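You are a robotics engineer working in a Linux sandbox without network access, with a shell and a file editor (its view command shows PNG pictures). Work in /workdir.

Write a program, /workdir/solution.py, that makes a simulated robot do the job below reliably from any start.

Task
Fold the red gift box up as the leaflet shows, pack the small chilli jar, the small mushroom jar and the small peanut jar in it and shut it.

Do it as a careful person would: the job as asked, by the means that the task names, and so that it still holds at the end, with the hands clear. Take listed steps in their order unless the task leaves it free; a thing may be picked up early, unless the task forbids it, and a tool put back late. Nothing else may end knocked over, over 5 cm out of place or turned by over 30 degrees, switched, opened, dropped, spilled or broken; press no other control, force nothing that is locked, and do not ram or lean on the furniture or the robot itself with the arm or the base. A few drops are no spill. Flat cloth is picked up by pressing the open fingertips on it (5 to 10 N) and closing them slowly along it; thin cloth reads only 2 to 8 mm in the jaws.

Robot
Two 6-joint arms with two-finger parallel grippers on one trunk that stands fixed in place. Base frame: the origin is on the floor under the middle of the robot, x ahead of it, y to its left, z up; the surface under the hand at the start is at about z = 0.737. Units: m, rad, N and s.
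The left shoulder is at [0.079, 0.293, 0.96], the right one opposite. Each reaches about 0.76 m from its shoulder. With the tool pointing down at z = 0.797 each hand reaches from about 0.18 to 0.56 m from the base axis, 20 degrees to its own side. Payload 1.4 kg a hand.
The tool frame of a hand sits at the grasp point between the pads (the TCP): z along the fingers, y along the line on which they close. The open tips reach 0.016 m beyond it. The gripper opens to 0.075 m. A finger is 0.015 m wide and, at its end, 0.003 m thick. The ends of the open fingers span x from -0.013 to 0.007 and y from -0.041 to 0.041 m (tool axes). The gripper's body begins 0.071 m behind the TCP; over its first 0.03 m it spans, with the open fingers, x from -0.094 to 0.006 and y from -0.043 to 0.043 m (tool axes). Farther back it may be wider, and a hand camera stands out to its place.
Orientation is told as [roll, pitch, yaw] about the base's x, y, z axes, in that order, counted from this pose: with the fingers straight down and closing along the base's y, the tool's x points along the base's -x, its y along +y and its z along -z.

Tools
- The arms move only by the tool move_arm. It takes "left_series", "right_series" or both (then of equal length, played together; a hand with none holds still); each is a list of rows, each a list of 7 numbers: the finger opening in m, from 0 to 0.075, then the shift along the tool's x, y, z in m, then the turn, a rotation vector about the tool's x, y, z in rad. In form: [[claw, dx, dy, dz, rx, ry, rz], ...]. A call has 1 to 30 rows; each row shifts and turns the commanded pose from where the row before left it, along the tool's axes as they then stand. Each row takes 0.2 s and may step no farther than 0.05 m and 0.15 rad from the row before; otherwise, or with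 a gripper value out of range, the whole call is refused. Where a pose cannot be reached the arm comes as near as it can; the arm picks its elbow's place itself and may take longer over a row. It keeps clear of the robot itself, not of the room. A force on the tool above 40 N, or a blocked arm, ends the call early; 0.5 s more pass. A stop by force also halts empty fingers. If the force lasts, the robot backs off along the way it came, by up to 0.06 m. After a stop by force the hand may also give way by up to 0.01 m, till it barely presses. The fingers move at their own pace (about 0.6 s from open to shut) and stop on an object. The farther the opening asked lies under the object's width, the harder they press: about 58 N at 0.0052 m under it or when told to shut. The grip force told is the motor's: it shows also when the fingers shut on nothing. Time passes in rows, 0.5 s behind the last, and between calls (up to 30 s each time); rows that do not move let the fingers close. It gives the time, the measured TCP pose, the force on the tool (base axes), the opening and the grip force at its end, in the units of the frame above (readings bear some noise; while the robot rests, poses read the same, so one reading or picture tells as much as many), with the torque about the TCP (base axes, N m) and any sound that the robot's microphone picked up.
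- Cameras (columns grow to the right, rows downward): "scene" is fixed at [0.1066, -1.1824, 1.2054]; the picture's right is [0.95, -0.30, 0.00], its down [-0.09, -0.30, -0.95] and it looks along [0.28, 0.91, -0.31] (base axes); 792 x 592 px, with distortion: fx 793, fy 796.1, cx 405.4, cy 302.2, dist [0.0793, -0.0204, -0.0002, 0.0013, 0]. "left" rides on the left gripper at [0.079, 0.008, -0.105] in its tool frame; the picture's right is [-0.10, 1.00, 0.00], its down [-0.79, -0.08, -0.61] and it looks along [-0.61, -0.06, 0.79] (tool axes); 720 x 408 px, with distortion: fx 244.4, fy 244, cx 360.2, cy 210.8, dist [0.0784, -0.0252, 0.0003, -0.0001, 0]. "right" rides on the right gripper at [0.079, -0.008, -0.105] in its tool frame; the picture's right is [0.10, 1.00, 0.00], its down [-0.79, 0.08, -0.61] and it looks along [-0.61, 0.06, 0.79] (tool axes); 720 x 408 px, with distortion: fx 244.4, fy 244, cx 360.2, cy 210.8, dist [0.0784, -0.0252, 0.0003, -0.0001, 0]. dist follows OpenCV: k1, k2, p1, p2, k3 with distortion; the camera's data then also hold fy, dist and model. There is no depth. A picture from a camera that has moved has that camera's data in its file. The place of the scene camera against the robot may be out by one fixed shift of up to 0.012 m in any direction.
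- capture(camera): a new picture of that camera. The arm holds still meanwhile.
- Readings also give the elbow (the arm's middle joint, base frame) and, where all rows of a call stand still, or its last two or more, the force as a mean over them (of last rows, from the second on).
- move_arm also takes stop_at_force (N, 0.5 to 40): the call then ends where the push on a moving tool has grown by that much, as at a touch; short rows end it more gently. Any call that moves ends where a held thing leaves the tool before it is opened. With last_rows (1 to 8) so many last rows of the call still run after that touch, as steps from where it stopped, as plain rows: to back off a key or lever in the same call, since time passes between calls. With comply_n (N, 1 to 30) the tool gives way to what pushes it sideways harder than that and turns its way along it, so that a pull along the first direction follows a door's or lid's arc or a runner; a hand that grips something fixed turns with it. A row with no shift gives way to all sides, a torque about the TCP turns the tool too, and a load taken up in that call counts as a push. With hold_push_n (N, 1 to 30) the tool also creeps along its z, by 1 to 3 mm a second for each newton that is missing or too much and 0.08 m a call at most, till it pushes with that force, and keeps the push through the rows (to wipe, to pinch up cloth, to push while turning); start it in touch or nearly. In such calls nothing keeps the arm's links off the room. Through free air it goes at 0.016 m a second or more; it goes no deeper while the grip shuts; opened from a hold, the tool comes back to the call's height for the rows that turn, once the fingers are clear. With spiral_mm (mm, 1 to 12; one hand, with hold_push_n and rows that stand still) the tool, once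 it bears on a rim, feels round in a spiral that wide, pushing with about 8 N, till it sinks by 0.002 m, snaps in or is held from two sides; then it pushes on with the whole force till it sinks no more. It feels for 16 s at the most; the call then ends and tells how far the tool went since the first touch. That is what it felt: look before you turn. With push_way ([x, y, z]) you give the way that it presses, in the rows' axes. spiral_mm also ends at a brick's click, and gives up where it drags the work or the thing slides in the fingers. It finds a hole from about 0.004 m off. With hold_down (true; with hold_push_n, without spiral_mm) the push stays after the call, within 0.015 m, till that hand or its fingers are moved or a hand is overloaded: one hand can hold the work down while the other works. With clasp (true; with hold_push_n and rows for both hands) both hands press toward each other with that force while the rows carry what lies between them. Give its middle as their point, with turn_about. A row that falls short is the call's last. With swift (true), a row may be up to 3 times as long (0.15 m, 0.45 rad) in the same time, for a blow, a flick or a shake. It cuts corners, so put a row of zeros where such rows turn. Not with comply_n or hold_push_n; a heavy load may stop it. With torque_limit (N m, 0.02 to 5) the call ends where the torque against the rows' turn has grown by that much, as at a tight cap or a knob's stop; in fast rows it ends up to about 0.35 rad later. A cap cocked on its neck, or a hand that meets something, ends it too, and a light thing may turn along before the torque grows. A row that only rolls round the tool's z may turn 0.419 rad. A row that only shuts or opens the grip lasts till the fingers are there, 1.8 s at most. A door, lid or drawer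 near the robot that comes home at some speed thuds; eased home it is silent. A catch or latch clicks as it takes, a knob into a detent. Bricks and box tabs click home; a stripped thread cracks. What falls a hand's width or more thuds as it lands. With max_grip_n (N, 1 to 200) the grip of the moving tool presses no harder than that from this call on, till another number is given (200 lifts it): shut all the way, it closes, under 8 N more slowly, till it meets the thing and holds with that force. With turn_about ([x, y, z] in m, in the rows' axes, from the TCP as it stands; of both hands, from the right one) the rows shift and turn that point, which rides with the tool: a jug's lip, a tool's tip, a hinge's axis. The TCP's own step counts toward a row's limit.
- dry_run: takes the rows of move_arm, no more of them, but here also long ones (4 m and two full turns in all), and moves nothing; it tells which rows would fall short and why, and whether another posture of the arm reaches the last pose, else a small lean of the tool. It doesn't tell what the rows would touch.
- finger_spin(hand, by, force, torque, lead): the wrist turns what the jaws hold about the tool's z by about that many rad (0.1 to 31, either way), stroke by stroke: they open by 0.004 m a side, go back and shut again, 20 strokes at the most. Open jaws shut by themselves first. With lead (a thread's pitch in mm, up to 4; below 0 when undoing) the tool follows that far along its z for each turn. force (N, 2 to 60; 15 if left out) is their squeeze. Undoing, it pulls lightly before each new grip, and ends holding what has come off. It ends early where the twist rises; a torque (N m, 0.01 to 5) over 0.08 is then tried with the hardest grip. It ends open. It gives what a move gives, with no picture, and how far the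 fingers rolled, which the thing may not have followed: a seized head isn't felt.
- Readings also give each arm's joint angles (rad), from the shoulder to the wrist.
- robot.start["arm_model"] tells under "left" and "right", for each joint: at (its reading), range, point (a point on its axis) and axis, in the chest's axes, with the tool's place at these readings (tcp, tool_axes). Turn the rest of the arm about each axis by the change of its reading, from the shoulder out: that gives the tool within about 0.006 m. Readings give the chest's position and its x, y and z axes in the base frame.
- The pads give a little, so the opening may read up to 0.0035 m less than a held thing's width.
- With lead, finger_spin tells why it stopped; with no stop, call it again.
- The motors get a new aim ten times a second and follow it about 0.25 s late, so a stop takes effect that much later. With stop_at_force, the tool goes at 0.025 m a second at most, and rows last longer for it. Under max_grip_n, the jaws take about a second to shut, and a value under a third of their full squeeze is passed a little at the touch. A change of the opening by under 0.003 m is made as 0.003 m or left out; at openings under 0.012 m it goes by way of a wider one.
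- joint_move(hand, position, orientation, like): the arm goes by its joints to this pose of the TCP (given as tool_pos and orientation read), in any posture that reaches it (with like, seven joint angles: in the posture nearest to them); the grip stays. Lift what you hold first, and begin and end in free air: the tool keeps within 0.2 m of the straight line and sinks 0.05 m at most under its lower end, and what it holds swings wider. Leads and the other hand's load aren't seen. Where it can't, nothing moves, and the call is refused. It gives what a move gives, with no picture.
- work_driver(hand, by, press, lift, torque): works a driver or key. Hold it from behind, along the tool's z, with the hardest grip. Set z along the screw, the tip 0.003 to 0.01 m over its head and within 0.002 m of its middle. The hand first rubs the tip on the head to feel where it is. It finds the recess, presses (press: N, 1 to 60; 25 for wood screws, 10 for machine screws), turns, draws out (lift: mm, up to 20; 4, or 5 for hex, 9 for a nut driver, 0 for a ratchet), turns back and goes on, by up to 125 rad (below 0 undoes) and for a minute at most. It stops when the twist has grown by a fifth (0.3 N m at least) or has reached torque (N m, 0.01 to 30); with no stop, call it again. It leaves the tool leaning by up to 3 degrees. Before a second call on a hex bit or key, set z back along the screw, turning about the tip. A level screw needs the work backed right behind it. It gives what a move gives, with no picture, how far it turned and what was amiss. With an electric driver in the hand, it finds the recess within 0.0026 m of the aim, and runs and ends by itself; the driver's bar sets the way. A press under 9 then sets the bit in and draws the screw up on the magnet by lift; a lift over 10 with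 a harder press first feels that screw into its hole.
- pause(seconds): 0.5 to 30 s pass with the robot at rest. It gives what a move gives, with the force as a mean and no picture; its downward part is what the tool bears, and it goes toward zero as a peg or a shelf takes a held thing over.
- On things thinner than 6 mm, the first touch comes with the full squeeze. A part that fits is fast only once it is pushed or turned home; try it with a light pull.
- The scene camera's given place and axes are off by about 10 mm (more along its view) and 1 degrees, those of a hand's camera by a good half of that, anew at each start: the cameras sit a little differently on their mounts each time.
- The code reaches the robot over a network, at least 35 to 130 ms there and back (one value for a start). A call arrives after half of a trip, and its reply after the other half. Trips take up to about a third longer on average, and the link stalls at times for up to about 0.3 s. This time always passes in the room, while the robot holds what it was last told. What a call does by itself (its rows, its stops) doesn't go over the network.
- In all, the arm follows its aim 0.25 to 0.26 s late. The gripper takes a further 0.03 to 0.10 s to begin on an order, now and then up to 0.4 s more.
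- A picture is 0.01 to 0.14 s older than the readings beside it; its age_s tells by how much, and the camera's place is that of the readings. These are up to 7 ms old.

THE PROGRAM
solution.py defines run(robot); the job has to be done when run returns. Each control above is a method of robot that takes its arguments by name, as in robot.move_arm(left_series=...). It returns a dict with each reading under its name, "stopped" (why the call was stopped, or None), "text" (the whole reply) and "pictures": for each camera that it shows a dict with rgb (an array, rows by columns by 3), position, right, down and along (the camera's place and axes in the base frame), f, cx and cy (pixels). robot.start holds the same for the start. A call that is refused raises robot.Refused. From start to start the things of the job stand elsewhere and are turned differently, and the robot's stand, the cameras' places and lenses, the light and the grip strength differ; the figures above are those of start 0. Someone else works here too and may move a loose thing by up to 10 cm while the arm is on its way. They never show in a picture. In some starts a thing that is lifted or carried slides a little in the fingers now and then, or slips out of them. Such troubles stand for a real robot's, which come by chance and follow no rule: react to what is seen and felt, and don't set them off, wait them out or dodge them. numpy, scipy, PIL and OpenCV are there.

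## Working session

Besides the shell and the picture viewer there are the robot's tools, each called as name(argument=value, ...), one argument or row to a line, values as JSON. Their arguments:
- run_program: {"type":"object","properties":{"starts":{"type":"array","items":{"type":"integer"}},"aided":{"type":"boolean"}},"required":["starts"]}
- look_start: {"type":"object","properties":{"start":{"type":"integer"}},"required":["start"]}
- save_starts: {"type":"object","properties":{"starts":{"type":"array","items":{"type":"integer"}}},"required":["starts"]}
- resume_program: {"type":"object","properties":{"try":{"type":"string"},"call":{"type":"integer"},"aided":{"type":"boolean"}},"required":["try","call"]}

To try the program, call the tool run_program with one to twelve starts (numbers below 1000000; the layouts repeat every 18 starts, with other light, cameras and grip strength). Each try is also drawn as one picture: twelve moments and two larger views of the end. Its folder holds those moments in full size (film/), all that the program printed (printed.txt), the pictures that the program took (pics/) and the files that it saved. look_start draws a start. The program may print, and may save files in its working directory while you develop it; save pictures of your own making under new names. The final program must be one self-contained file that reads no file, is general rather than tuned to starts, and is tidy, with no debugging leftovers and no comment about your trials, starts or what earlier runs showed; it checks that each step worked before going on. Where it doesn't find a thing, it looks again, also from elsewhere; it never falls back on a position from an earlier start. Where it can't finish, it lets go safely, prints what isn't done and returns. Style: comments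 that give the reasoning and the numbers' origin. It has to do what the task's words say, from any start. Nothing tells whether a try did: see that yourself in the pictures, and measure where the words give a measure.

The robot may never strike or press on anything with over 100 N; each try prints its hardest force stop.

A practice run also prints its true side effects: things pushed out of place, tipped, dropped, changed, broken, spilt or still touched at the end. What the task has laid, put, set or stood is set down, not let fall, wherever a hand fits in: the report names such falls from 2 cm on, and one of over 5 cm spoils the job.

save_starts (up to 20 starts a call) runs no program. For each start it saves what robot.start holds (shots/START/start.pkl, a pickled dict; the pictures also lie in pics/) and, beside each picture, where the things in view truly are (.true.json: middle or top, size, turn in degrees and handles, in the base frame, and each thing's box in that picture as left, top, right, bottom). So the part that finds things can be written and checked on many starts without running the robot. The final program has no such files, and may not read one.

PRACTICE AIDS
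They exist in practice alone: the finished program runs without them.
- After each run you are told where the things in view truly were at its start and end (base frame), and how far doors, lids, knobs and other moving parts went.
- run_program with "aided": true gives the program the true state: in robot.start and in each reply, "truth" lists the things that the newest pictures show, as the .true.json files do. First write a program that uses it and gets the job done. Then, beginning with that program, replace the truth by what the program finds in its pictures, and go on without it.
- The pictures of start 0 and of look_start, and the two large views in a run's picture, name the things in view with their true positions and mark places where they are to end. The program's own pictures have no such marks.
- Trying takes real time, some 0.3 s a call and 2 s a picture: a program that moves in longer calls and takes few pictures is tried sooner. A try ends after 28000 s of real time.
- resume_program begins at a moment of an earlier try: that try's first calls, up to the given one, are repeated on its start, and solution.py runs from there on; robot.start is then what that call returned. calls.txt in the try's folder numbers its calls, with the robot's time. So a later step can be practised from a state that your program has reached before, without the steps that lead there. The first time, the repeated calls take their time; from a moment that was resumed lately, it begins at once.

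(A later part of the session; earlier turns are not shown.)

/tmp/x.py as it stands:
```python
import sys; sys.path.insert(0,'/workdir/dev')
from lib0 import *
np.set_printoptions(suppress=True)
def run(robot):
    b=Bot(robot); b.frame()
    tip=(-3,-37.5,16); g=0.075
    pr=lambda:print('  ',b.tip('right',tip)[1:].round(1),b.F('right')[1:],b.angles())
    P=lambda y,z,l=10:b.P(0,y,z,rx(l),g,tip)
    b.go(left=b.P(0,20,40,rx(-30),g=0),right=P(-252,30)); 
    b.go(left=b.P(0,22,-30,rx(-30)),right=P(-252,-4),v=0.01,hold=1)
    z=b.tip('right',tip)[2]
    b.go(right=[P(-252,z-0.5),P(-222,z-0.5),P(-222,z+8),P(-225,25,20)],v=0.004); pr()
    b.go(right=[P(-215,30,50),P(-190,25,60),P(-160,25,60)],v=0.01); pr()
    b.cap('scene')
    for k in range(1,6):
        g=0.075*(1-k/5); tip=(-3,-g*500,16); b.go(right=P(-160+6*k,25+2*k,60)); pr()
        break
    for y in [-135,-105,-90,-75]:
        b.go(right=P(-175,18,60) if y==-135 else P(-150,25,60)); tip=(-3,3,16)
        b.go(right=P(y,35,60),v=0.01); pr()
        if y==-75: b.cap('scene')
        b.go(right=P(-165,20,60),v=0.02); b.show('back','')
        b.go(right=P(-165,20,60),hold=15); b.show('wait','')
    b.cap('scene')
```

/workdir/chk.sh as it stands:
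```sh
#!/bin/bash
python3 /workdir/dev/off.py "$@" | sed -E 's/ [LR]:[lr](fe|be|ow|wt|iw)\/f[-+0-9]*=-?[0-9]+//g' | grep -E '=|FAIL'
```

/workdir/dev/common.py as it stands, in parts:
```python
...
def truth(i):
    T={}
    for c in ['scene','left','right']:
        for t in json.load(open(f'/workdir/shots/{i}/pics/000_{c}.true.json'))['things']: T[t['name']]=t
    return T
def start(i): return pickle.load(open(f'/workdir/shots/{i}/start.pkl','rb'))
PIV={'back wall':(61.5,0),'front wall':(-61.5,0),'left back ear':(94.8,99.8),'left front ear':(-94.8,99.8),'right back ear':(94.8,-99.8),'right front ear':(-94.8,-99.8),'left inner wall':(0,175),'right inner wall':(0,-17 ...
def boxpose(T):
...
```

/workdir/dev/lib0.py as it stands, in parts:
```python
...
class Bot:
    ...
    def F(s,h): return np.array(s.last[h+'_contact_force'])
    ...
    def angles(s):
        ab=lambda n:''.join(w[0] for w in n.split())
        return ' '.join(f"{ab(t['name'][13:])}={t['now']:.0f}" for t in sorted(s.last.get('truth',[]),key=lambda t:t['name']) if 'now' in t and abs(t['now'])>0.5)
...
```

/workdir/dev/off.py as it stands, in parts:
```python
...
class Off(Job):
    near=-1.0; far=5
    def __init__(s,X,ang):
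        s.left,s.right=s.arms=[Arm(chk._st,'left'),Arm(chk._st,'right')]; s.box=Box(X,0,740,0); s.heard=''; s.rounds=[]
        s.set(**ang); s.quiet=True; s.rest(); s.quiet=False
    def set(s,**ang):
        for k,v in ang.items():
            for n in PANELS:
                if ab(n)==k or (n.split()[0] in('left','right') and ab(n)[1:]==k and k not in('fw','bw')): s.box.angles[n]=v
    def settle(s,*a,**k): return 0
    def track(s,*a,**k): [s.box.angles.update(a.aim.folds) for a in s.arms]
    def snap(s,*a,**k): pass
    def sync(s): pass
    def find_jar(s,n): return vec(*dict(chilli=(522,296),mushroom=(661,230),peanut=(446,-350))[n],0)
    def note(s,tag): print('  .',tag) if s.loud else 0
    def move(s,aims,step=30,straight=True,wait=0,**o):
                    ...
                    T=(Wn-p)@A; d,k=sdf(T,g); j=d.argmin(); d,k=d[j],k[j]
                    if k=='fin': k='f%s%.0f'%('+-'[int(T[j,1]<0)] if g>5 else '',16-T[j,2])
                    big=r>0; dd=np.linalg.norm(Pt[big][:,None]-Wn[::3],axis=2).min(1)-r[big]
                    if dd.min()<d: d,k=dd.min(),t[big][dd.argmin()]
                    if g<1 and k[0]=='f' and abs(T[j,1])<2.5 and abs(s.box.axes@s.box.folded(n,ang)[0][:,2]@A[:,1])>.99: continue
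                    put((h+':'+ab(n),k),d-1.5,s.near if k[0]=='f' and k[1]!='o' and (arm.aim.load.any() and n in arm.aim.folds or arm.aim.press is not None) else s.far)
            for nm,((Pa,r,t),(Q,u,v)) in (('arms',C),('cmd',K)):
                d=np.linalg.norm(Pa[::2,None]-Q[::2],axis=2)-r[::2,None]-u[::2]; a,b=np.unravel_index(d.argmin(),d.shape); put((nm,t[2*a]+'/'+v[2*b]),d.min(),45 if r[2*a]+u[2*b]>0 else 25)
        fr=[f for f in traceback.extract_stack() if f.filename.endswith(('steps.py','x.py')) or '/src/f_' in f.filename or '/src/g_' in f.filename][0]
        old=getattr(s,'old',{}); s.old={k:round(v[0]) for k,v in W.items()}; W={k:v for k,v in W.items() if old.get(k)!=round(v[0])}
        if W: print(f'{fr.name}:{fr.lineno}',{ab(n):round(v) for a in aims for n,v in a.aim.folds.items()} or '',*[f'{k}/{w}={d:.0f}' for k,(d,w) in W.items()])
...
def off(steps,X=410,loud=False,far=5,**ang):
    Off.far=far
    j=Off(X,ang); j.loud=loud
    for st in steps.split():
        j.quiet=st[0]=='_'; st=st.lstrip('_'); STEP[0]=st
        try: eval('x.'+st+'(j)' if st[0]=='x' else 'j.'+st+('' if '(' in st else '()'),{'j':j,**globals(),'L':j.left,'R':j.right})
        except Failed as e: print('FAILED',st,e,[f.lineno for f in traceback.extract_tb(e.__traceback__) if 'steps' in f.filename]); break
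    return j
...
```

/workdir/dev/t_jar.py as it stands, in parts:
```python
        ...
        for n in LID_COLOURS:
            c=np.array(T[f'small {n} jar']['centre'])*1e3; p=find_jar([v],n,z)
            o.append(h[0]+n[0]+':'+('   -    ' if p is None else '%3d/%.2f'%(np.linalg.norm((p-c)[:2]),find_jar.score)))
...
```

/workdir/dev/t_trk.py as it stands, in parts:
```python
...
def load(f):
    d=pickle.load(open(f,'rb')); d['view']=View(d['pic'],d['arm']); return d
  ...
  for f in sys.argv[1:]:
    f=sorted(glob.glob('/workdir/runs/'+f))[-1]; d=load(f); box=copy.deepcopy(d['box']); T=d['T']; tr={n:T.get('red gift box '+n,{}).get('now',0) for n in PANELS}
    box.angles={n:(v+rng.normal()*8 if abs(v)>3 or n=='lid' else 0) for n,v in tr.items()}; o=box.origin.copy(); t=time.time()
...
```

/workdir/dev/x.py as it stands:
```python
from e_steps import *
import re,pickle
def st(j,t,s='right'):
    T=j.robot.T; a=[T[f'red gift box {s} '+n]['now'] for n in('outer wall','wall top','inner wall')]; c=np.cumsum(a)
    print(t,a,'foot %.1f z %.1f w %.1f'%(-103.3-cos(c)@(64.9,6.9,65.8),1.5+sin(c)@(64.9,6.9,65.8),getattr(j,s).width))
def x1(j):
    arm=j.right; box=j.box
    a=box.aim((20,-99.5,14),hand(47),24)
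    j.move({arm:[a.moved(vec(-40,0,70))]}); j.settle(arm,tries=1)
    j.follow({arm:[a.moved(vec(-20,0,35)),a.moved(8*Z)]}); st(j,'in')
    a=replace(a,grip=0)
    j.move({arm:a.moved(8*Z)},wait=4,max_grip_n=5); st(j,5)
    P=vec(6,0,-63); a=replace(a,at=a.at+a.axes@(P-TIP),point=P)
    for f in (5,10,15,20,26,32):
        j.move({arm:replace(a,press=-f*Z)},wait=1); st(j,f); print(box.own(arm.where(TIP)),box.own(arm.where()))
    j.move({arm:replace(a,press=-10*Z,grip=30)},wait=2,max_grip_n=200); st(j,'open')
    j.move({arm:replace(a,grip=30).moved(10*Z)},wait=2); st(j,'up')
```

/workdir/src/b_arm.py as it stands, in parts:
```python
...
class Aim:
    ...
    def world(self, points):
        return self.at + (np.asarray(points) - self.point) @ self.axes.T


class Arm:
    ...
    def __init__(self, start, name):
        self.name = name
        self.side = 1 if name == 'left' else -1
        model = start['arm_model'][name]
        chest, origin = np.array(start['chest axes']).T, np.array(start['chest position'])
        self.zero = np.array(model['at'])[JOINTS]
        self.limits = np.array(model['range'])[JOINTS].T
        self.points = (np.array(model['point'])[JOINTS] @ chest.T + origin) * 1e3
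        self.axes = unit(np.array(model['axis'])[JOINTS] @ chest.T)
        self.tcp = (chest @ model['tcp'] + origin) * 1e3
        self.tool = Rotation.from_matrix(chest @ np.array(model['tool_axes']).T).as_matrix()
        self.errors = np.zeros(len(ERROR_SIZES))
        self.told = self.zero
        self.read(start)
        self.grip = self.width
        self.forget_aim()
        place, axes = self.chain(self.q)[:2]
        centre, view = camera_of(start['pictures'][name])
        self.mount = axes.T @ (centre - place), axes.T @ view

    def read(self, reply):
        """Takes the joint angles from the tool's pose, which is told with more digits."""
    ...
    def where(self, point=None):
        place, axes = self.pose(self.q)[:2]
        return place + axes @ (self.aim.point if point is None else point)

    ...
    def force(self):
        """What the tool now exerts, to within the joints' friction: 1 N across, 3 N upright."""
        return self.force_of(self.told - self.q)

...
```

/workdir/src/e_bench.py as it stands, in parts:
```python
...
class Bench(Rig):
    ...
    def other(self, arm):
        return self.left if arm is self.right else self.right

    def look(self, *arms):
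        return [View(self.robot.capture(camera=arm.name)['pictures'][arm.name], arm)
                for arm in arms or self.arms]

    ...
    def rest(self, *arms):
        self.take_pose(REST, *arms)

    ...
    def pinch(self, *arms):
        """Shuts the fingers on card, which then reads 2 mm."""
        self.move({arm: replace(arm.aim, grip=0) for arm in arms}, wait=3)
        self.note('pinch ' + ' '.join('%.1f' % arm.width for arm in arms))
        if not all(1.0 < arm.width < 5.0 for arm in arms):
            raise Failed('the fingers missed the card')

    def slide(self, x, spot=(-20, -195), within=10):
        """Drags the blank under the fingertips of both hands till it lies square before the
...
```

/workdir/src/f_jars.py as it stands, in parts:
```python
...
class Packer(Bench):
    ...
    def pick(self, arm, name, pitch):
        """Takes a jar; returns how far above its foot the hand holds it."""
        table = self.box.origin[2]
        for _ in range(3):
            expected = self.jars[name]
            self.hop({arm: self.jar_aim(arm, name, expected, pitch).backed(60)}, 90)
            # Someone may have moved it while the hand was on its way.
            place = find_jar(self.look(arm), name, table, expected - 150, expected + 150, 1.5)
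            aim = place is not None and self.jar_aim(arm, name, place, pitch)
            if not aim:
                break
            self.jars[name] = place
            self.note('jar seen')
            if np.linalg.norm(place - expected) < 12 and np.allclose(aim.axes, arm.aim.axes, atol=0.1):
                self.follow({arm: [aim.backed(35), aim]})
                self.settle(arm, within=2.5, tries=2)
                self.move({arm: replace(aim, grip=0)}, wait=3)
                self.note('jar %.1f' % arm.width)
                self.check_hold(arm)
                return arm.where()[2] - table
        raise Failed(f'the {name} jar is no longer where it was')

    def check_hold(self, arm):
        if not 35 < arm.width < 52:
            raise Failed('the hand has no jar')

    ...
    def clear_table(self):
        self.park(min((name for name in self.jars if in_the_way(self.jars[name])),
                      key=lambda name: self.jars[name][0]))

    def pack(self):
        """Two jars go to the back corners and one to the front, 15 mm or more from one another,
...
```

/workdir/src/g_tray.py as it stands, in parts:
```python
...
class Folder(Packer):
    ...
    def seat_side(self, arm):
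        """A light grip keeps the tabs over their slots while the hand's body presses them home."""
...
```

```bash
    def clamp_front(self, arm):
        """Holds the box down by its front wall, from the side."""
        def at(back):
            return self.box.aim((-63, -40, 44), hand(0, 56, 90), 25, TIP + back * Z, mirror=arm.side > 0)
        self.fly({arm: at(130)})
        self.follow({arm: [at(50), at(0)]}, step=25)
        self.pinch(arm)
        arm.trim = np.zeros(6)
        self.move({arm: replace(arm.aim, press=-15 * Z)})
        self.track({}, self.other(arm))

    def release(self, arm):
        self.move({arm: self.slack(arm)})
        self.move({arm: replace(arm.aim, grip=25)}, wait=2)
        self.move({arm: arm.aim.backed(130)})
        self.rest()

    def squeeze_wing(self, arm):
        """Squeezes a wing flat against the lid: only then does it stay square enough to go in."""
        box = self.box
        self.clamp_front(self.other(arm))

        def at(wing, gap=0, out=36):
            axes = hand(0, np.interp(wing - gap, (30, 75), (66, 72)), 90 + box.angles['lid'])
            return against(box, 'right lid wing', (194, -92.3 - out), {'right lid wing': wing}, axes,
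                           out * sin(wing) + 20, 1, gap, 0 if gap else 2.8, arm.side > 0)
        self.fly({arm: at(48, 18, 68)}, True)
        self.follow({arm: [at(48, 10)]})
        for wing in (75, 105, 135):
            self.follow({arm: [at(wing)]}, 3)
            self.note('wing %d' % wing)
        self.move({arm: replace(at(175, 0.1, 30), grip=0, point=finger(-arm.side, 6))}, 8, wait=3)
        self.note('wing %.1f' % arm.width)
        flat = 3.5 < arm.width < 8  # two layers of card
        arm.trim = np.zeros(6)
        self.move({arm: at(135, 1)}, wait=1)
        self.move({arm: [at(110, 1), at(90, 5), at(85, 50)]}, 20)
        self.release(self.other(arm))
        if flat:
            box.locked.add(arm.name + ' lid wing')
        self.track({arm.name + ' lid wing': 91, 'lid': 1})

    def crease_flap(self):
        box, arm = self.box, self.right
        self.clamp_front(self.left)

        def at(flap, lid, back=0, grip=0, load=0):
            folds = {'flap': flap, 'lid': lid}
            own, shift = box.folded('flap', folds)
            return box.aim(own @ vec(282, -72, 1.5) + shift, own @ hand(0, 90, 0, 22), grip,
                           TIP + back * Z, -load * box.folded('lid', folds)[0][:, 2], folds=folds)
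        now = box.angles['flap'], box.angles['lid']
        self.fly({arm: at(*now, 70, 50)})
        self.follow({arm: [at(*now, 30, 50), at(*now, 0, 50)]})
        self.pinch(arm)
        # The lid is leaned back meanwhile, to where the wrist can follow.
        for flap, lid in ((35, -8), (70, -18), (101, -24)):
            self.follow({arm: [at(flap, lid, load=3)]})
        self.settle(arm, within=3)
        self.note('flap')
        arm.trim = np.zeros(6)
        self.move({arm: [at(80, -16, load=1.5), at(48, -4)]})
        self.move({arm: at(48, -4, 0, 25)}, wait=2)
        self.move({arm: at(48, -4, 100, 25)})
        self.release(self.left)
        self.track({'flap': 49, 'lid': -2})

    def tuck(self):
        """The flap clears the front wall only if it is bent beyond 104 degrees. One finger keeps it
        so, the other brings the lid down, and the left hand stands behind the box as a stop."""
        box, arm = self.box, self.right
        lid_now, flap_now = box.angles['lid'], box.angles['flap']

        def push(lid, flap, gap=0):
            folds = {'back wall': 91, 'lid': lid, 'flap': flap}
            own, shift = box.folded('flap', folds)
            share = np.clip((flap - flap_now) / (14 + 0.75 * flap_now), 0, 1)
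            return box.aim(own @ vec(284, 12, -gap) + shift,
                           hand(np.interp(lid, (0, 45, 70), (15, 0, 12)), 25, 90), 60, vec(7, 30, 16),
                           box.folded('lid', folds)[0] @ vec(-4.2, 0, 0.6) * share, folds=folds)
        self.fly({arm: push(lid_now, flap_now, 30).moved(-150 * Y)})
        self.follow({arm: [push(lid_now, flap_now, gap) for gap in (30, 4)]}, step=30)
        self.move({arm: [push(lid_now + (42 - lid_now) * share, max(80, flap_now + 15))
                         for share in (0.25, 0.6, 1)]}, 10)
        self.note('tuck')
        self.track({'lid': 45, 'flap': 80}, self.left)
        self.bear_on({self.left: box.aim((75, 17, 3), hand(0, -52))}, 14, 120)
        box.origin += box.axes[:, 0] * (box.own(self.left.where())[0] - 70)
        self.follow({arm: [push(47, 97), push(52, 111)]})
        self.settle(arm, within=2)
        self.note('tuck')
        for lid in (58, 64, 70):
            self.follow({arm: [push(lid, 111)]})
            self.note('tuck')
        # Upright and open, the hand has its front finger outside the wall and no lower than the lid.
        rear = box.own(arm.where(vec(7, -33, 16)))
        arm.trim = np.zeros(6)
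        self.move({arm: box.aim(rear - 4 * Z, hand(0, 25, 90), OPEN, vec(7, -40, 16), press=-7 * Z)}, 8)
        self.note('tuck')
        for force in (8, 16):
            self.move({arm: box.aim((*rear[:2], 67), hand(-2, 25, 90), OPEN, vec(7, -40, 16),
                                    press=-force * Z)}, 6)
            self.note('tuck')
        self.let_up(arm, self.left, height=110)
        self.rest()
        self.track({'lid': 90, 'flap': 90})

    def begin(self):
        self.seek_jars(self.survey(OVERVIEWS + HIGH_VIEWS))
        # The lid must be in reach, and should lie no farther out than the blank did, since the
        # leaflet stands there; nearer than 270 the cameras meet the robot's stand.
        self.flat_x = np.clip(self.box.world(OUTLINE)[:, 0].max() - 328, 272, 300)

    def square_up(self):
        self.rest()
        self.slide(self.flat_x, (20, -135))
        self.survey(LOW_VIEWS)

    def next_step(self):
        """The first of the leaflet's steps that is not done, going by what was last seen."""
        if not self.box or any(place is None for place in self.jars.values()):
            return 'find the box and the jars', self.begin
        angles, locked = self.box.angles, self.box.locked
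        folding = 'front wall' not in locked
        steps = [
            (folding and any(map(in_the_way, self.jars.values())), 'move the jars aside', self.clear_table),
            (len(self.rounds) < 2, 'lay the blank straight', self.square_up),
            (angles['back wall'] < 22, 'raise the back wall', self.raise_back),
            (angles['back wall'] < 55 and angles['front wall'] < 45, 'crease the back wall', self.flip_back),
            (angles['front wall'] < 45, 'fold the front wall', self.raise_front),
            *[(min(angles[f'{arm.name} {end} ear'] for end in ('front', 'back')) < EAR_IN,
               f'fold the {arm.name} ears in', partial(self.fold_ears, arm)) for arm in (self.right, self.left)],
            ('right outer wall' not in locked, 'fold the right wall', self.right_side),
            (folding, 'fold the left wall', self.left_side),
            (self.jars, 'pack the jars', self.pack),
            (min(angles['left lid wing'], angles['right lid wing']) < 30, 'bend the wings', self.crease_wings),
            *[(f'{arm.name} lid wing' not in locked, f'fold the {arm.name} wing in',
               partial(self.squeeze_wing, arm)) for arm in self.arms],
            (angles['flap'] < 30 and angles['lid'] < 25, 'fold the flap', self.crease_flap),
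            (angles['lid'] < 85, 'shut the lid', self.tuck),
        ]
        return next(((words, step) for due, words, step in steps if due), None)

    def recover(self):
        self.back_off()
        if self.box:
            self.track({name: angle for name, angle in self.box.angles.items() if name not in self.box.locked})
            if self.jars:
                self.seek_jars()
                self.rest()

    def work(self):
        tries = Counter()
        while due := self.next_step():
            words, step = due
            tries[words] += 1
            if tries[words] > (8 if 'jars' in words else 4):
                raise Failed('it failed again and again')
            try:
                step()
            except (Failed, self.robot.Refused) as trouble:
                print(f'Could not {words}: {trouble}. Trying again.')
                self.recover()
E
python3 - <<'E'
s=open('/workdir/src/a_base.py').read()
s=s.replace("from dataclasses import","from collections import Counter\nfrom copy import deepcopy\nfrom dataclasses import").replace("import cached_property\n","import cached_property, partial\nfrom itertools import product\n")
open('/workdir/src/a_base.py','w').write(s)
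E
```

```text
(no output)
```

```bash
cd /workdir && cat > dev/harness.py <<'E'
SNAP={}; LOUD=['$^']; OPT=dict(fix=True,stop=None,fails=2)
import re,sys,pickle,time,traceback,os; sys.path[:0]=['/workdir/src','/workdir/dev']
from e_steps import *
import common,x
np.set_printoptions(suppress=True,precision=1,linewidth=200)
def ab(n): return ''.join(w[0] for w in n.split())
def log(*o,loud=False):
    print(*o,file=open('log.txt','a'))
    if loud: print(*o)
fm=lambda v,d=0:','.join(f'{x:.{d}f}' for x in v)
class Stop(Exception): pass
class Spy:
    """wraps the robot: counts calls, keeps truth, saves pictures"""
    def __init__(s,r): s.r=r; s.start=r.start; s.n=0; s.T={}; s.new={}; s.upd(r.start); s.job=None; s.tag=''; s.t=0
    def upd(s,r):
        s.new={t['name'].replace('tuck ',''):dict(t,n=s.n) for t in r.get('truth',[])} or s.new; s.T.update(s.new)
    def __getattr__(s,k):
        f=getattr(s.r,k)
        if k=='Refused': return f
        def g(**kw):
            try: r=f(**kw)
            except s.r.Refused as e: log('    ## refused',k,e); raise
            s.n+=1; s.upd(r)
            if 'time_s' in r: s.t=r['time_s']
            for l in r['text'].split('\n'):
                if re.search('sound|heard|click|thud',l): log('    ##',l[:100])
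            if r.get('stopped'): log('    ##',s.n,k,r.get('time_s'),r.get('stopped')[:110])
            if k=='capture':
                c=kw['camera']; j=s.job; a=getattr(j,c,None)
                pickle.dump(dict(pic=r['pictures'][c],T=s.T,cam=c,arm=a,box=j.box),open(f'c{s.n:03d}_{c}_{s.tag}.pkl','wb'))
            return r
        return g
class Dev(Job):
    def snap(s,*cs):
        for c in cs: s.robot.capture(camera=c)
    def loud(s,r): LOUD[0]=r
    def opt(s,**k): OPT.update(k)
    def snapat(s,**k): SNAP.update(k)
    def rawbox(s,since=None):
        T={k:v for k,v in s.robot.T.items() if v.get('n',0)>=(s.robot.n if since is None else since) and (k=='red gift box' or k[13:] in('back wall','front wall','left outer wall','right outer wall'))}
        if 'red gift box' not in T: return None
        x,y,th,z=common.boxpose(T)
        if len(T)<3: th=np.radians(T['red gift box']['yaw']+90)
        return Box(x*1e3,y*1e3,z*1e3,np.degrees(th))
    def mine(s,p): return s.gauge[1].world(s.gauge[0].own(p))
    def truebox(s,since=None):
        t=s.rawbox(since)
        return t and hasattr(s,'gauge') and Box(*s.mine(t.origin),t.yaw+s.gauge[1].yaw-s.gauge[0].yaw)
    def survey(s,p):
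        v=super().survey(p); t=s.rawbox(s.robot.n-1)
        if t: s.gauge=(t,deepcopy(s.box)); log('gauge',s.box.origin-t.origin,round(s.box.yaw-t.yaw,1))
        return v
    def seek_jars(s,*a):
        super().seek_jars(*a); s.jarerr()
    def jarerr(s):
        if hasattr(s,'gauge'): log('jars',*[f"{n[0]}({fm(p[:2])})e({fm((p-s.mine(np.array(s.robot.T[f'small {n} jar']['centre'])*1e3))[:2])})" for n,p in s.jars.items()])
    def track(s,expected=(),*arms):
        n0=s.robot.n; b0=deepcopy(s.box); b0.angles.update(expected); t0=time.process_time(); bad=''
        if len(arms)==1 and s.robot.T: s.look(s.other(arms[0]))
        try: super().track(expected,*arms)
        except Failed:
            bad='LOST'
            if not (s.robot.T and OPT['fix']): raise
        finally:
            t=s.truebox(n0+1)
            if t:
                for n in PANELS:
                    v=s.robot.T.get('red gift box '+n,{}); t.angles[n]=v['now'] if v.get('n',0)>n0 else None
            pickle.dump(dict(n=range(n0+1,s.robot.n+1),box=b0,loose=list(expected),arms=[a.name for a in arms or s.arms],true=t,got=s.box,tag=s.robot.tag),open(f't{s.robot.n:03d}.pkl','wb'))
        b=s.box; o=[f'{s.robot.n} track{bad} ({fm([*b.origin[:2],b.yaw])})']
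        if t:
            e=np.r_[(b.origin-t.origin)[:2],b.yaw-t.yaw]; o.append(f'e({fm(e,1)})')
            if OPT['fix'] and (bad or np.abs(e*(1,1,2)).max()>3.5): b.origin[:2]=t.origin[:2]; b.yaw=t.yaw; o.append('FIX')
        for n in PANELS:
            tr=t.angles[n] if t else None
            if n not in b.locked and (b.angles[n] or tr and abs(tr)>5):
                o.append(f'{ab(n)}={b.angles[n]:.0f}'+('' if tr is None else f'/{tr:.0f}'))
                if tr is not None and OPT['fix'] and abs(b.angles[n]-tr)>4: b.angles[n]=tr; o[-1]+='!'
        log(*o,'%.1fs'%(time.process_time()-t0))
        return np.linalg.norm(b.origin-b0.origin)
    def note(s,tag,full=False):
        if not s.box: return
        o=[f'{s.robot.n} {tag}']; last=s.__dict__.setdefault('_l',{})
        for a in s.arms:
            if last.get(a.name) is not a.aim and not tag.startswith('==') or tag.startswith('fail'): o.append(f'{a.name[0].upper()}e({fm((a.where()-a.aim.at)@s.box.axes)})F({fm(a.force()@s.box.axes)})')
            last[a.name]=a.aim
        for n in PANELS:
            v=s.robot.T.get('red gift box '+n,{}).get('now',0)
            if abs(v-last.get(n,0))>1.5 or (full and abs(v-last.get(n+'!',0))>1.5):
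                o.append(f'{ab(n)}={v:.0f}'); last[n]=v
                if full: last[n+'!']=v
        t=s.truebox()
        if t:
            d=np.r_[s.box.own(t.origin),t.yaw-s.box.yaw,s.robot.T['red gift box']['tilt']]
            if np.abs(d-last.get('box',0)).max()>1.5: o.append(f'box({fm(d)})'); last['box']=d
        log(*o,loud=re.match(LOUD[0],tag) or tag.startswith('fail'))
        if tag=='jar seen': s.jarerr()
        for k,cs in SNAP.items():
            if re.match(k,tag): s.snap(*cs.split())
    def save(s,tag):
        s.saved=s.robot.n,s.robot.T
        for v in [v for r in s.rounds for v,_ in r]+s.overview: v.__dict__.pop('colours',0)
        pickle.dump({k:v for k,v in s.__dict__.items() if k!='robot'},open(f's{s.robot.n}.pkl','wb')); s.note(f'== {tag} t={time.time()-T0[0]:.0f}/{s.robot.t:.0f}',True)
    def next_step(s):
        d=super().next_step(); s.save(d and d[0])
        if not d: log('DONE',s.robot.n,round(time.time()-T0[0]),loud=True); return d
        s.robot.tag=d[0].replace(' the ',' ').replace(' ','-')
        if OPT['stop'] and re.search(OPT['stop'],d[0]): raise Stop(d[0])
        return d
    def recover(s):
        e=sys.exc_info(); s.note('fail '+str(e[1])[:150]+' '+' '.join(f'{f.name}:{f.lineno}' for f in traceback.extract_tb(e[2])[1:5]),True); s.snap('scene'); OPT['fails']-=1
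        if OPT['fails']<0: raise Stop('fails')
        super().recover()
T0=[0]
def play(robot,steps,state=None):
    spy=Spy(robot); T0[0]=time.time()
    if state: j=Dev.__new__(Dev); j.__dict__=pickle.load(open('/workdir/runs/'+state,'rb')); spy.n,T=j.saved; spy.T={**T,**spy.T}; j.robot=spy
    else: j=Dev(spy)
    spy.job=j
    try:
        for st in steps.split():
            spy.tag=st.split('(')[0]; eval(('x.'+st+'(j)' if st[0]=='x' else 'j.'+st+('' if '(' in st else '()')),{'j':j,'L':j.left,'R':j.right,**globals()})
            if not st.startswith(('snap','loud','opt','work')): j.save('after '+st)
    except Stop as e: log('stopped before',e,spy.n,round(time.time()-T0[0]),loud=True)
    except Exception: log(repr(sys.exc_info()[1])[:400],[(f.name,f.lineno) for f in traceback.extract_tb(sys.exc_info()[2])][2:],loud=True); j.note('fail',True); j.snap('scene')
E
python3 - <<'E'
s=open('/workdir/dev/off.py').read()
s=s.replace("    def track(s,*a,**k): [s.box.angles.update(a.aim.folds) for a in s.arms]","    def track(s,e=(),*a): s.box.angles.update(e); return 0\n    def look(s,*a): return []\n    def check_hold(s,a): a.width=45\n    def pinch(s,*arms): s.move({arm: replace(arm.aim, grip=0) for arm in arms})\n    def seat_side(s,a): s.set(**{a.name[0]+k:90 for k in('ow','wt','iw')}); super().seat_side(a); s.heard='click'")
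s=s.replace("    def find_jar(s,n): return vec(*dict(chilli=(522,296),mushroom=(661,230),peanut=(446,-350))[n],0)\n","")
s=s.replace("s.heard=''; s.rounds=[]","s.heard=''; s.rounds=[0,0]; s.flat_x=X; s.overview=[]; s.jars={n:vec(*p,740) for n,p in dict(chilli=(612,275),mushroom=(612,188),peanut=(385,-405)).items()}\n        import f_jars; f_jars.find_jar=lambda v,n,*a:s.jars[n]; f_jars.is_bare=lambda v,p:p[1]<s.edge; s.edge=300")
s=s.replace("if f.filename.endswith(('steps.py','x.py')) or '/src/f_' in f.filename or '/src/g_' in f.filename][0]","if f.filename.endswith(('steps.py','x.py')) or '/src/f_' in f.filename or '/src/g_' in f.filename or f.name in('slide','off')][-1]")
s=s.replace("if 'steps' in f.filename]","if 'src' in f.filename]")
open('/workdir/dev/off.py','w').write(s)
E
cat > dev/t.py <<'E'
from off import *
import io,contextlib,re
for i in range(18):
    T=common.truth(i); x,y,th,z=common.boxpose(T); j=Off(300,{}); j.box=Box(x*1e3,y*1e3,740,np.degrees(th)); j.edge=300 if i in(1,9,11,16,4) else 450
    j.jars={n:vec(*(np.array(T[f'small {n} jar']['centre'][:2])*1e3),740) for n in LID_COLOURS}; j.flat_x=np.clip(j.box.world(OUTLINE)[:, 0].max() - 328, 272, 300)
    o=io.StringIO(); j0=dict(j.jars); err=''
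    with contextlib.redirect_stdout(o):
      try:
        while any(map(in_the_way,j.jars.values())): j.clear_table()
        j1=dict(j.jars); j.rest(); j.slide(j.flat_x,(20,-135))
        j.box=Box(370,0,740,0); j.set(bw=90,fw=89,fe=90,be=90,ow=90,wt=90,iw=90); j.box.locked={'front wall'}
        while j.jars: j.pack()
      except Exception as e: err=repr(e)+str([(f.name,f.lineno) for f in traceback.extract_tb(e.__traceback__)][1:3])
    W={}
    for l in o.getvalue().split('\n'):
        for k,v in re.findall(r'(\S+)=(-?\d+)',l):
            k=l.split()[0]+' '+re.sub(r'f[-+]*\d+$','f',k)
            if int(v)<(18 if 'plat' in k else 40 if 'arms' in k or 'cmd' in k else 2) and not re.search('slide.*/f',k): W[k]=min(W.get(k,99),int(v))
    print(i,[(j0[n][:2].astype(int).tolist(),j1[n][:2].astype(int).tolist()) for n in j0 if j0[n] is not j1[n]],err,W)
E
cd dev && time python3 t.py
```

```text
Traceback (most recent call last):
  File "/workdir/dev/t.py", line 19, in <module>
    print(i,[(j0[n][:2].astype(int).tolist(),j1[n][:2].astype(int).tolist()) for n in j0 if j0[n] is not j1[n]],err,W)
                                                                                                         ^^
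NameError: name 'j1' is not defined. Did you mean: 'j'?

real	0m1.036s
user	0m0.876s
sys	0m0.152s
```

```bash
cd /workdir/dev && sed -i "s/j0=dict(j.jars); err=''/j0=j1=dict(j.jars); err=''/" t.py && time python3 t.py 2>&1 | cut -c1-420
```

```text
0 [] AttributeError("'Off' object has no attribute 'loud'")[('clear_table', 114), ('park', 104)] {}
1 [] AttributeError("'Off' object has no attribute 'loud'")[('clear_table', 114), ('park', 104)] {}
2 [] AttributeError("'Off' object has no attribute 'loud'")[('clear_table', 114), ('park', 104)] {}
3 [] AttributeError("'Off' object has no attribute 'loud'")[('clear_table', 114), ('park', 104)] {}
4 [] AttributeError("'Off' object has no attribute 'loud'")[('clear_table', 114), ('park', 104)] {}
5 [] AttributeError("'Off' object has no attribute 'loud'")[('clear_table', 114), ('park', 104)] {}
6 [] AttributeError("'Off' object has no attribute 'loud'")[('clear_table', 114), ('park', 104)] {}
7 [] AttributeError("'Off' object has no attribute 'loud'")[('clear_table', 114), ('park', 104)] {}
8 [] AttributeError("'Off' object has no attribute 'loud'")[('clear_table', 114), ('park', 104)] {}
9 [] AttributeError("'Off' object has no attribute 'loud'")[('clear_table', 114), ('park', 104)] {}
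10 [] AttributeError("'Off' object has no attribute 'loud'")[('clear_table', 114), ('park', 104)] {}
11 [] AttributeError("'Off' object has no attribute 'loud'")[('clear_table', 114), ('park', 104)] {}
12 [] AttributeError("'Off' object has no attribute 'loud'")[('clear_table', 114), ('park', 104)] {}
13 [] AttributeError("'Off' object has no attribute 'loud'")[('clear_table', 114), ('park', 104)] {}
14 [] AttributeError("'Off' object has no attribute 'loud'")[('clear_table', 114), ('park', 104)] {}
15 [] AttributeError("'Off' object has no attribute 'loud'")[('clear_table', 114), ('park', 104)] {}
16 [] AttributeError("'Off' object has no attribute 'loud'")[('clear_table', 114), ('park', 104)] {}
17 [] AttributeError("'Off' object has no attribute 'loud'")[('clear_table', 114), ('park', 104)] {}
real	0m4.237s
user	0m3.954s
sys	0m0.327s
```

```bash
cd /workdir/dev && sed -i "s/near=-1.0; far=5/near=-1.0; far=5; loud=False/" off.py && cp t.py t_lay.py && time python3 t_lay.py 2>&1 | cut -c1-420
```

```text
0 [([377, 213], [540, 335]), ([298, 327], [385, 405])] IndexError('list index out of range')[('rest', 37), ('take_pose', 34)] {}
1 [([373, 349], [385, 405]), ([726, 118], [612, 188]), ([432, -334], [470, -405])] IndexError('list index out of range')[('rest', 37), ('take_pose', 34)] {}
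2 [([310, 267], [385, 405]), ([528, 196], [612, 188])] IndexError('list index out of range')[('rest', 37), ('take_pose', 34)] {}
3 [([468, 379], [470, 405]), ([480, 288], [540, 335]), ([290, -356], [385, -405])] IndexError('list index out of range')[('rest', 37), ('take_pose', 34)] {}
4 [([439, 181], [612, 188]), ([505, 307], [540, 335])] IndexError('list index out of range')[('rest', 37), ('take_pose', 34)] {}
5 [([350, 149], [385, 405]), ([400, 254], [540, 335])] IndexError('list index out of range')[('rest', 37), ('take_pose', 34)] {}
6 [([415, 327], [385, 405]), ([597, -227], [612, -188])] IndexError('list index out of range')[('rest', 37), ('take_pose', 34)] {}
7 [([512, 233], [540, 335]), ([401, 120], [612, 188])] IndexError('list index out of range')[('rest', 37), ('take_pose', 34)] {}
8 [([253, 260], [385, 405]), ([506, 216], [612, 188])] IndexError('list index out of range')[('rest', 37), ('take_pose', 34)] {}
9 [([498, 197], [612, 188]), ([588, 56], [612, 275])] IndexError('list index out of range')[('rest', 37), ('take_pose', 34)] {}
10 [([468, -259], [540, -335])] IndexError('list index out of range')[('rest', 37), ('take_pose', 34)] {}
11 [([446, 192], [612, 188]), ([659, 85], [612, 275])] IndexError('list index out of range')[('rest', 37), ('take_pose', 34)] {}
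12 [([498, 300], [540, 335]), ([446, -357], [470, -405])] IndexError('list index out of range')[('rest', 37), ('take_pose', 34)] {}
13 [([433, 374], [470, 405]), ([529, 299], [540, 335]), ([352, -324], [385, -405])] IndexError('list index out of range')[('rest', 37), ('take_pose', 34)] {}
14 [([333, 273], [385, 405]), ([478, -259], [540, -335])] IndexError('list index out of range')[('rest', 37), ('take_pose', 34)] {}
15 [([638, 101], [612, 188]), ([505, 313], [540, 335])] IndexError('list index out of range')[('rest', 37), ('take_pose', 34)] {}
16 [([412, 138], [612, 188]), ([499, 147], [612, 275])] IndexError('list index out of range')[('rest', 37), ('take_pose', 34)] {}
17 [([243, 198], [385, 405]), ([437, 44], [612, 188])] IndexError('list index out of range')[('rest', 37), ('take_pose', 34)] {}
real	0m43.989s
user	0m41.129s
sys	0m2.734s
```

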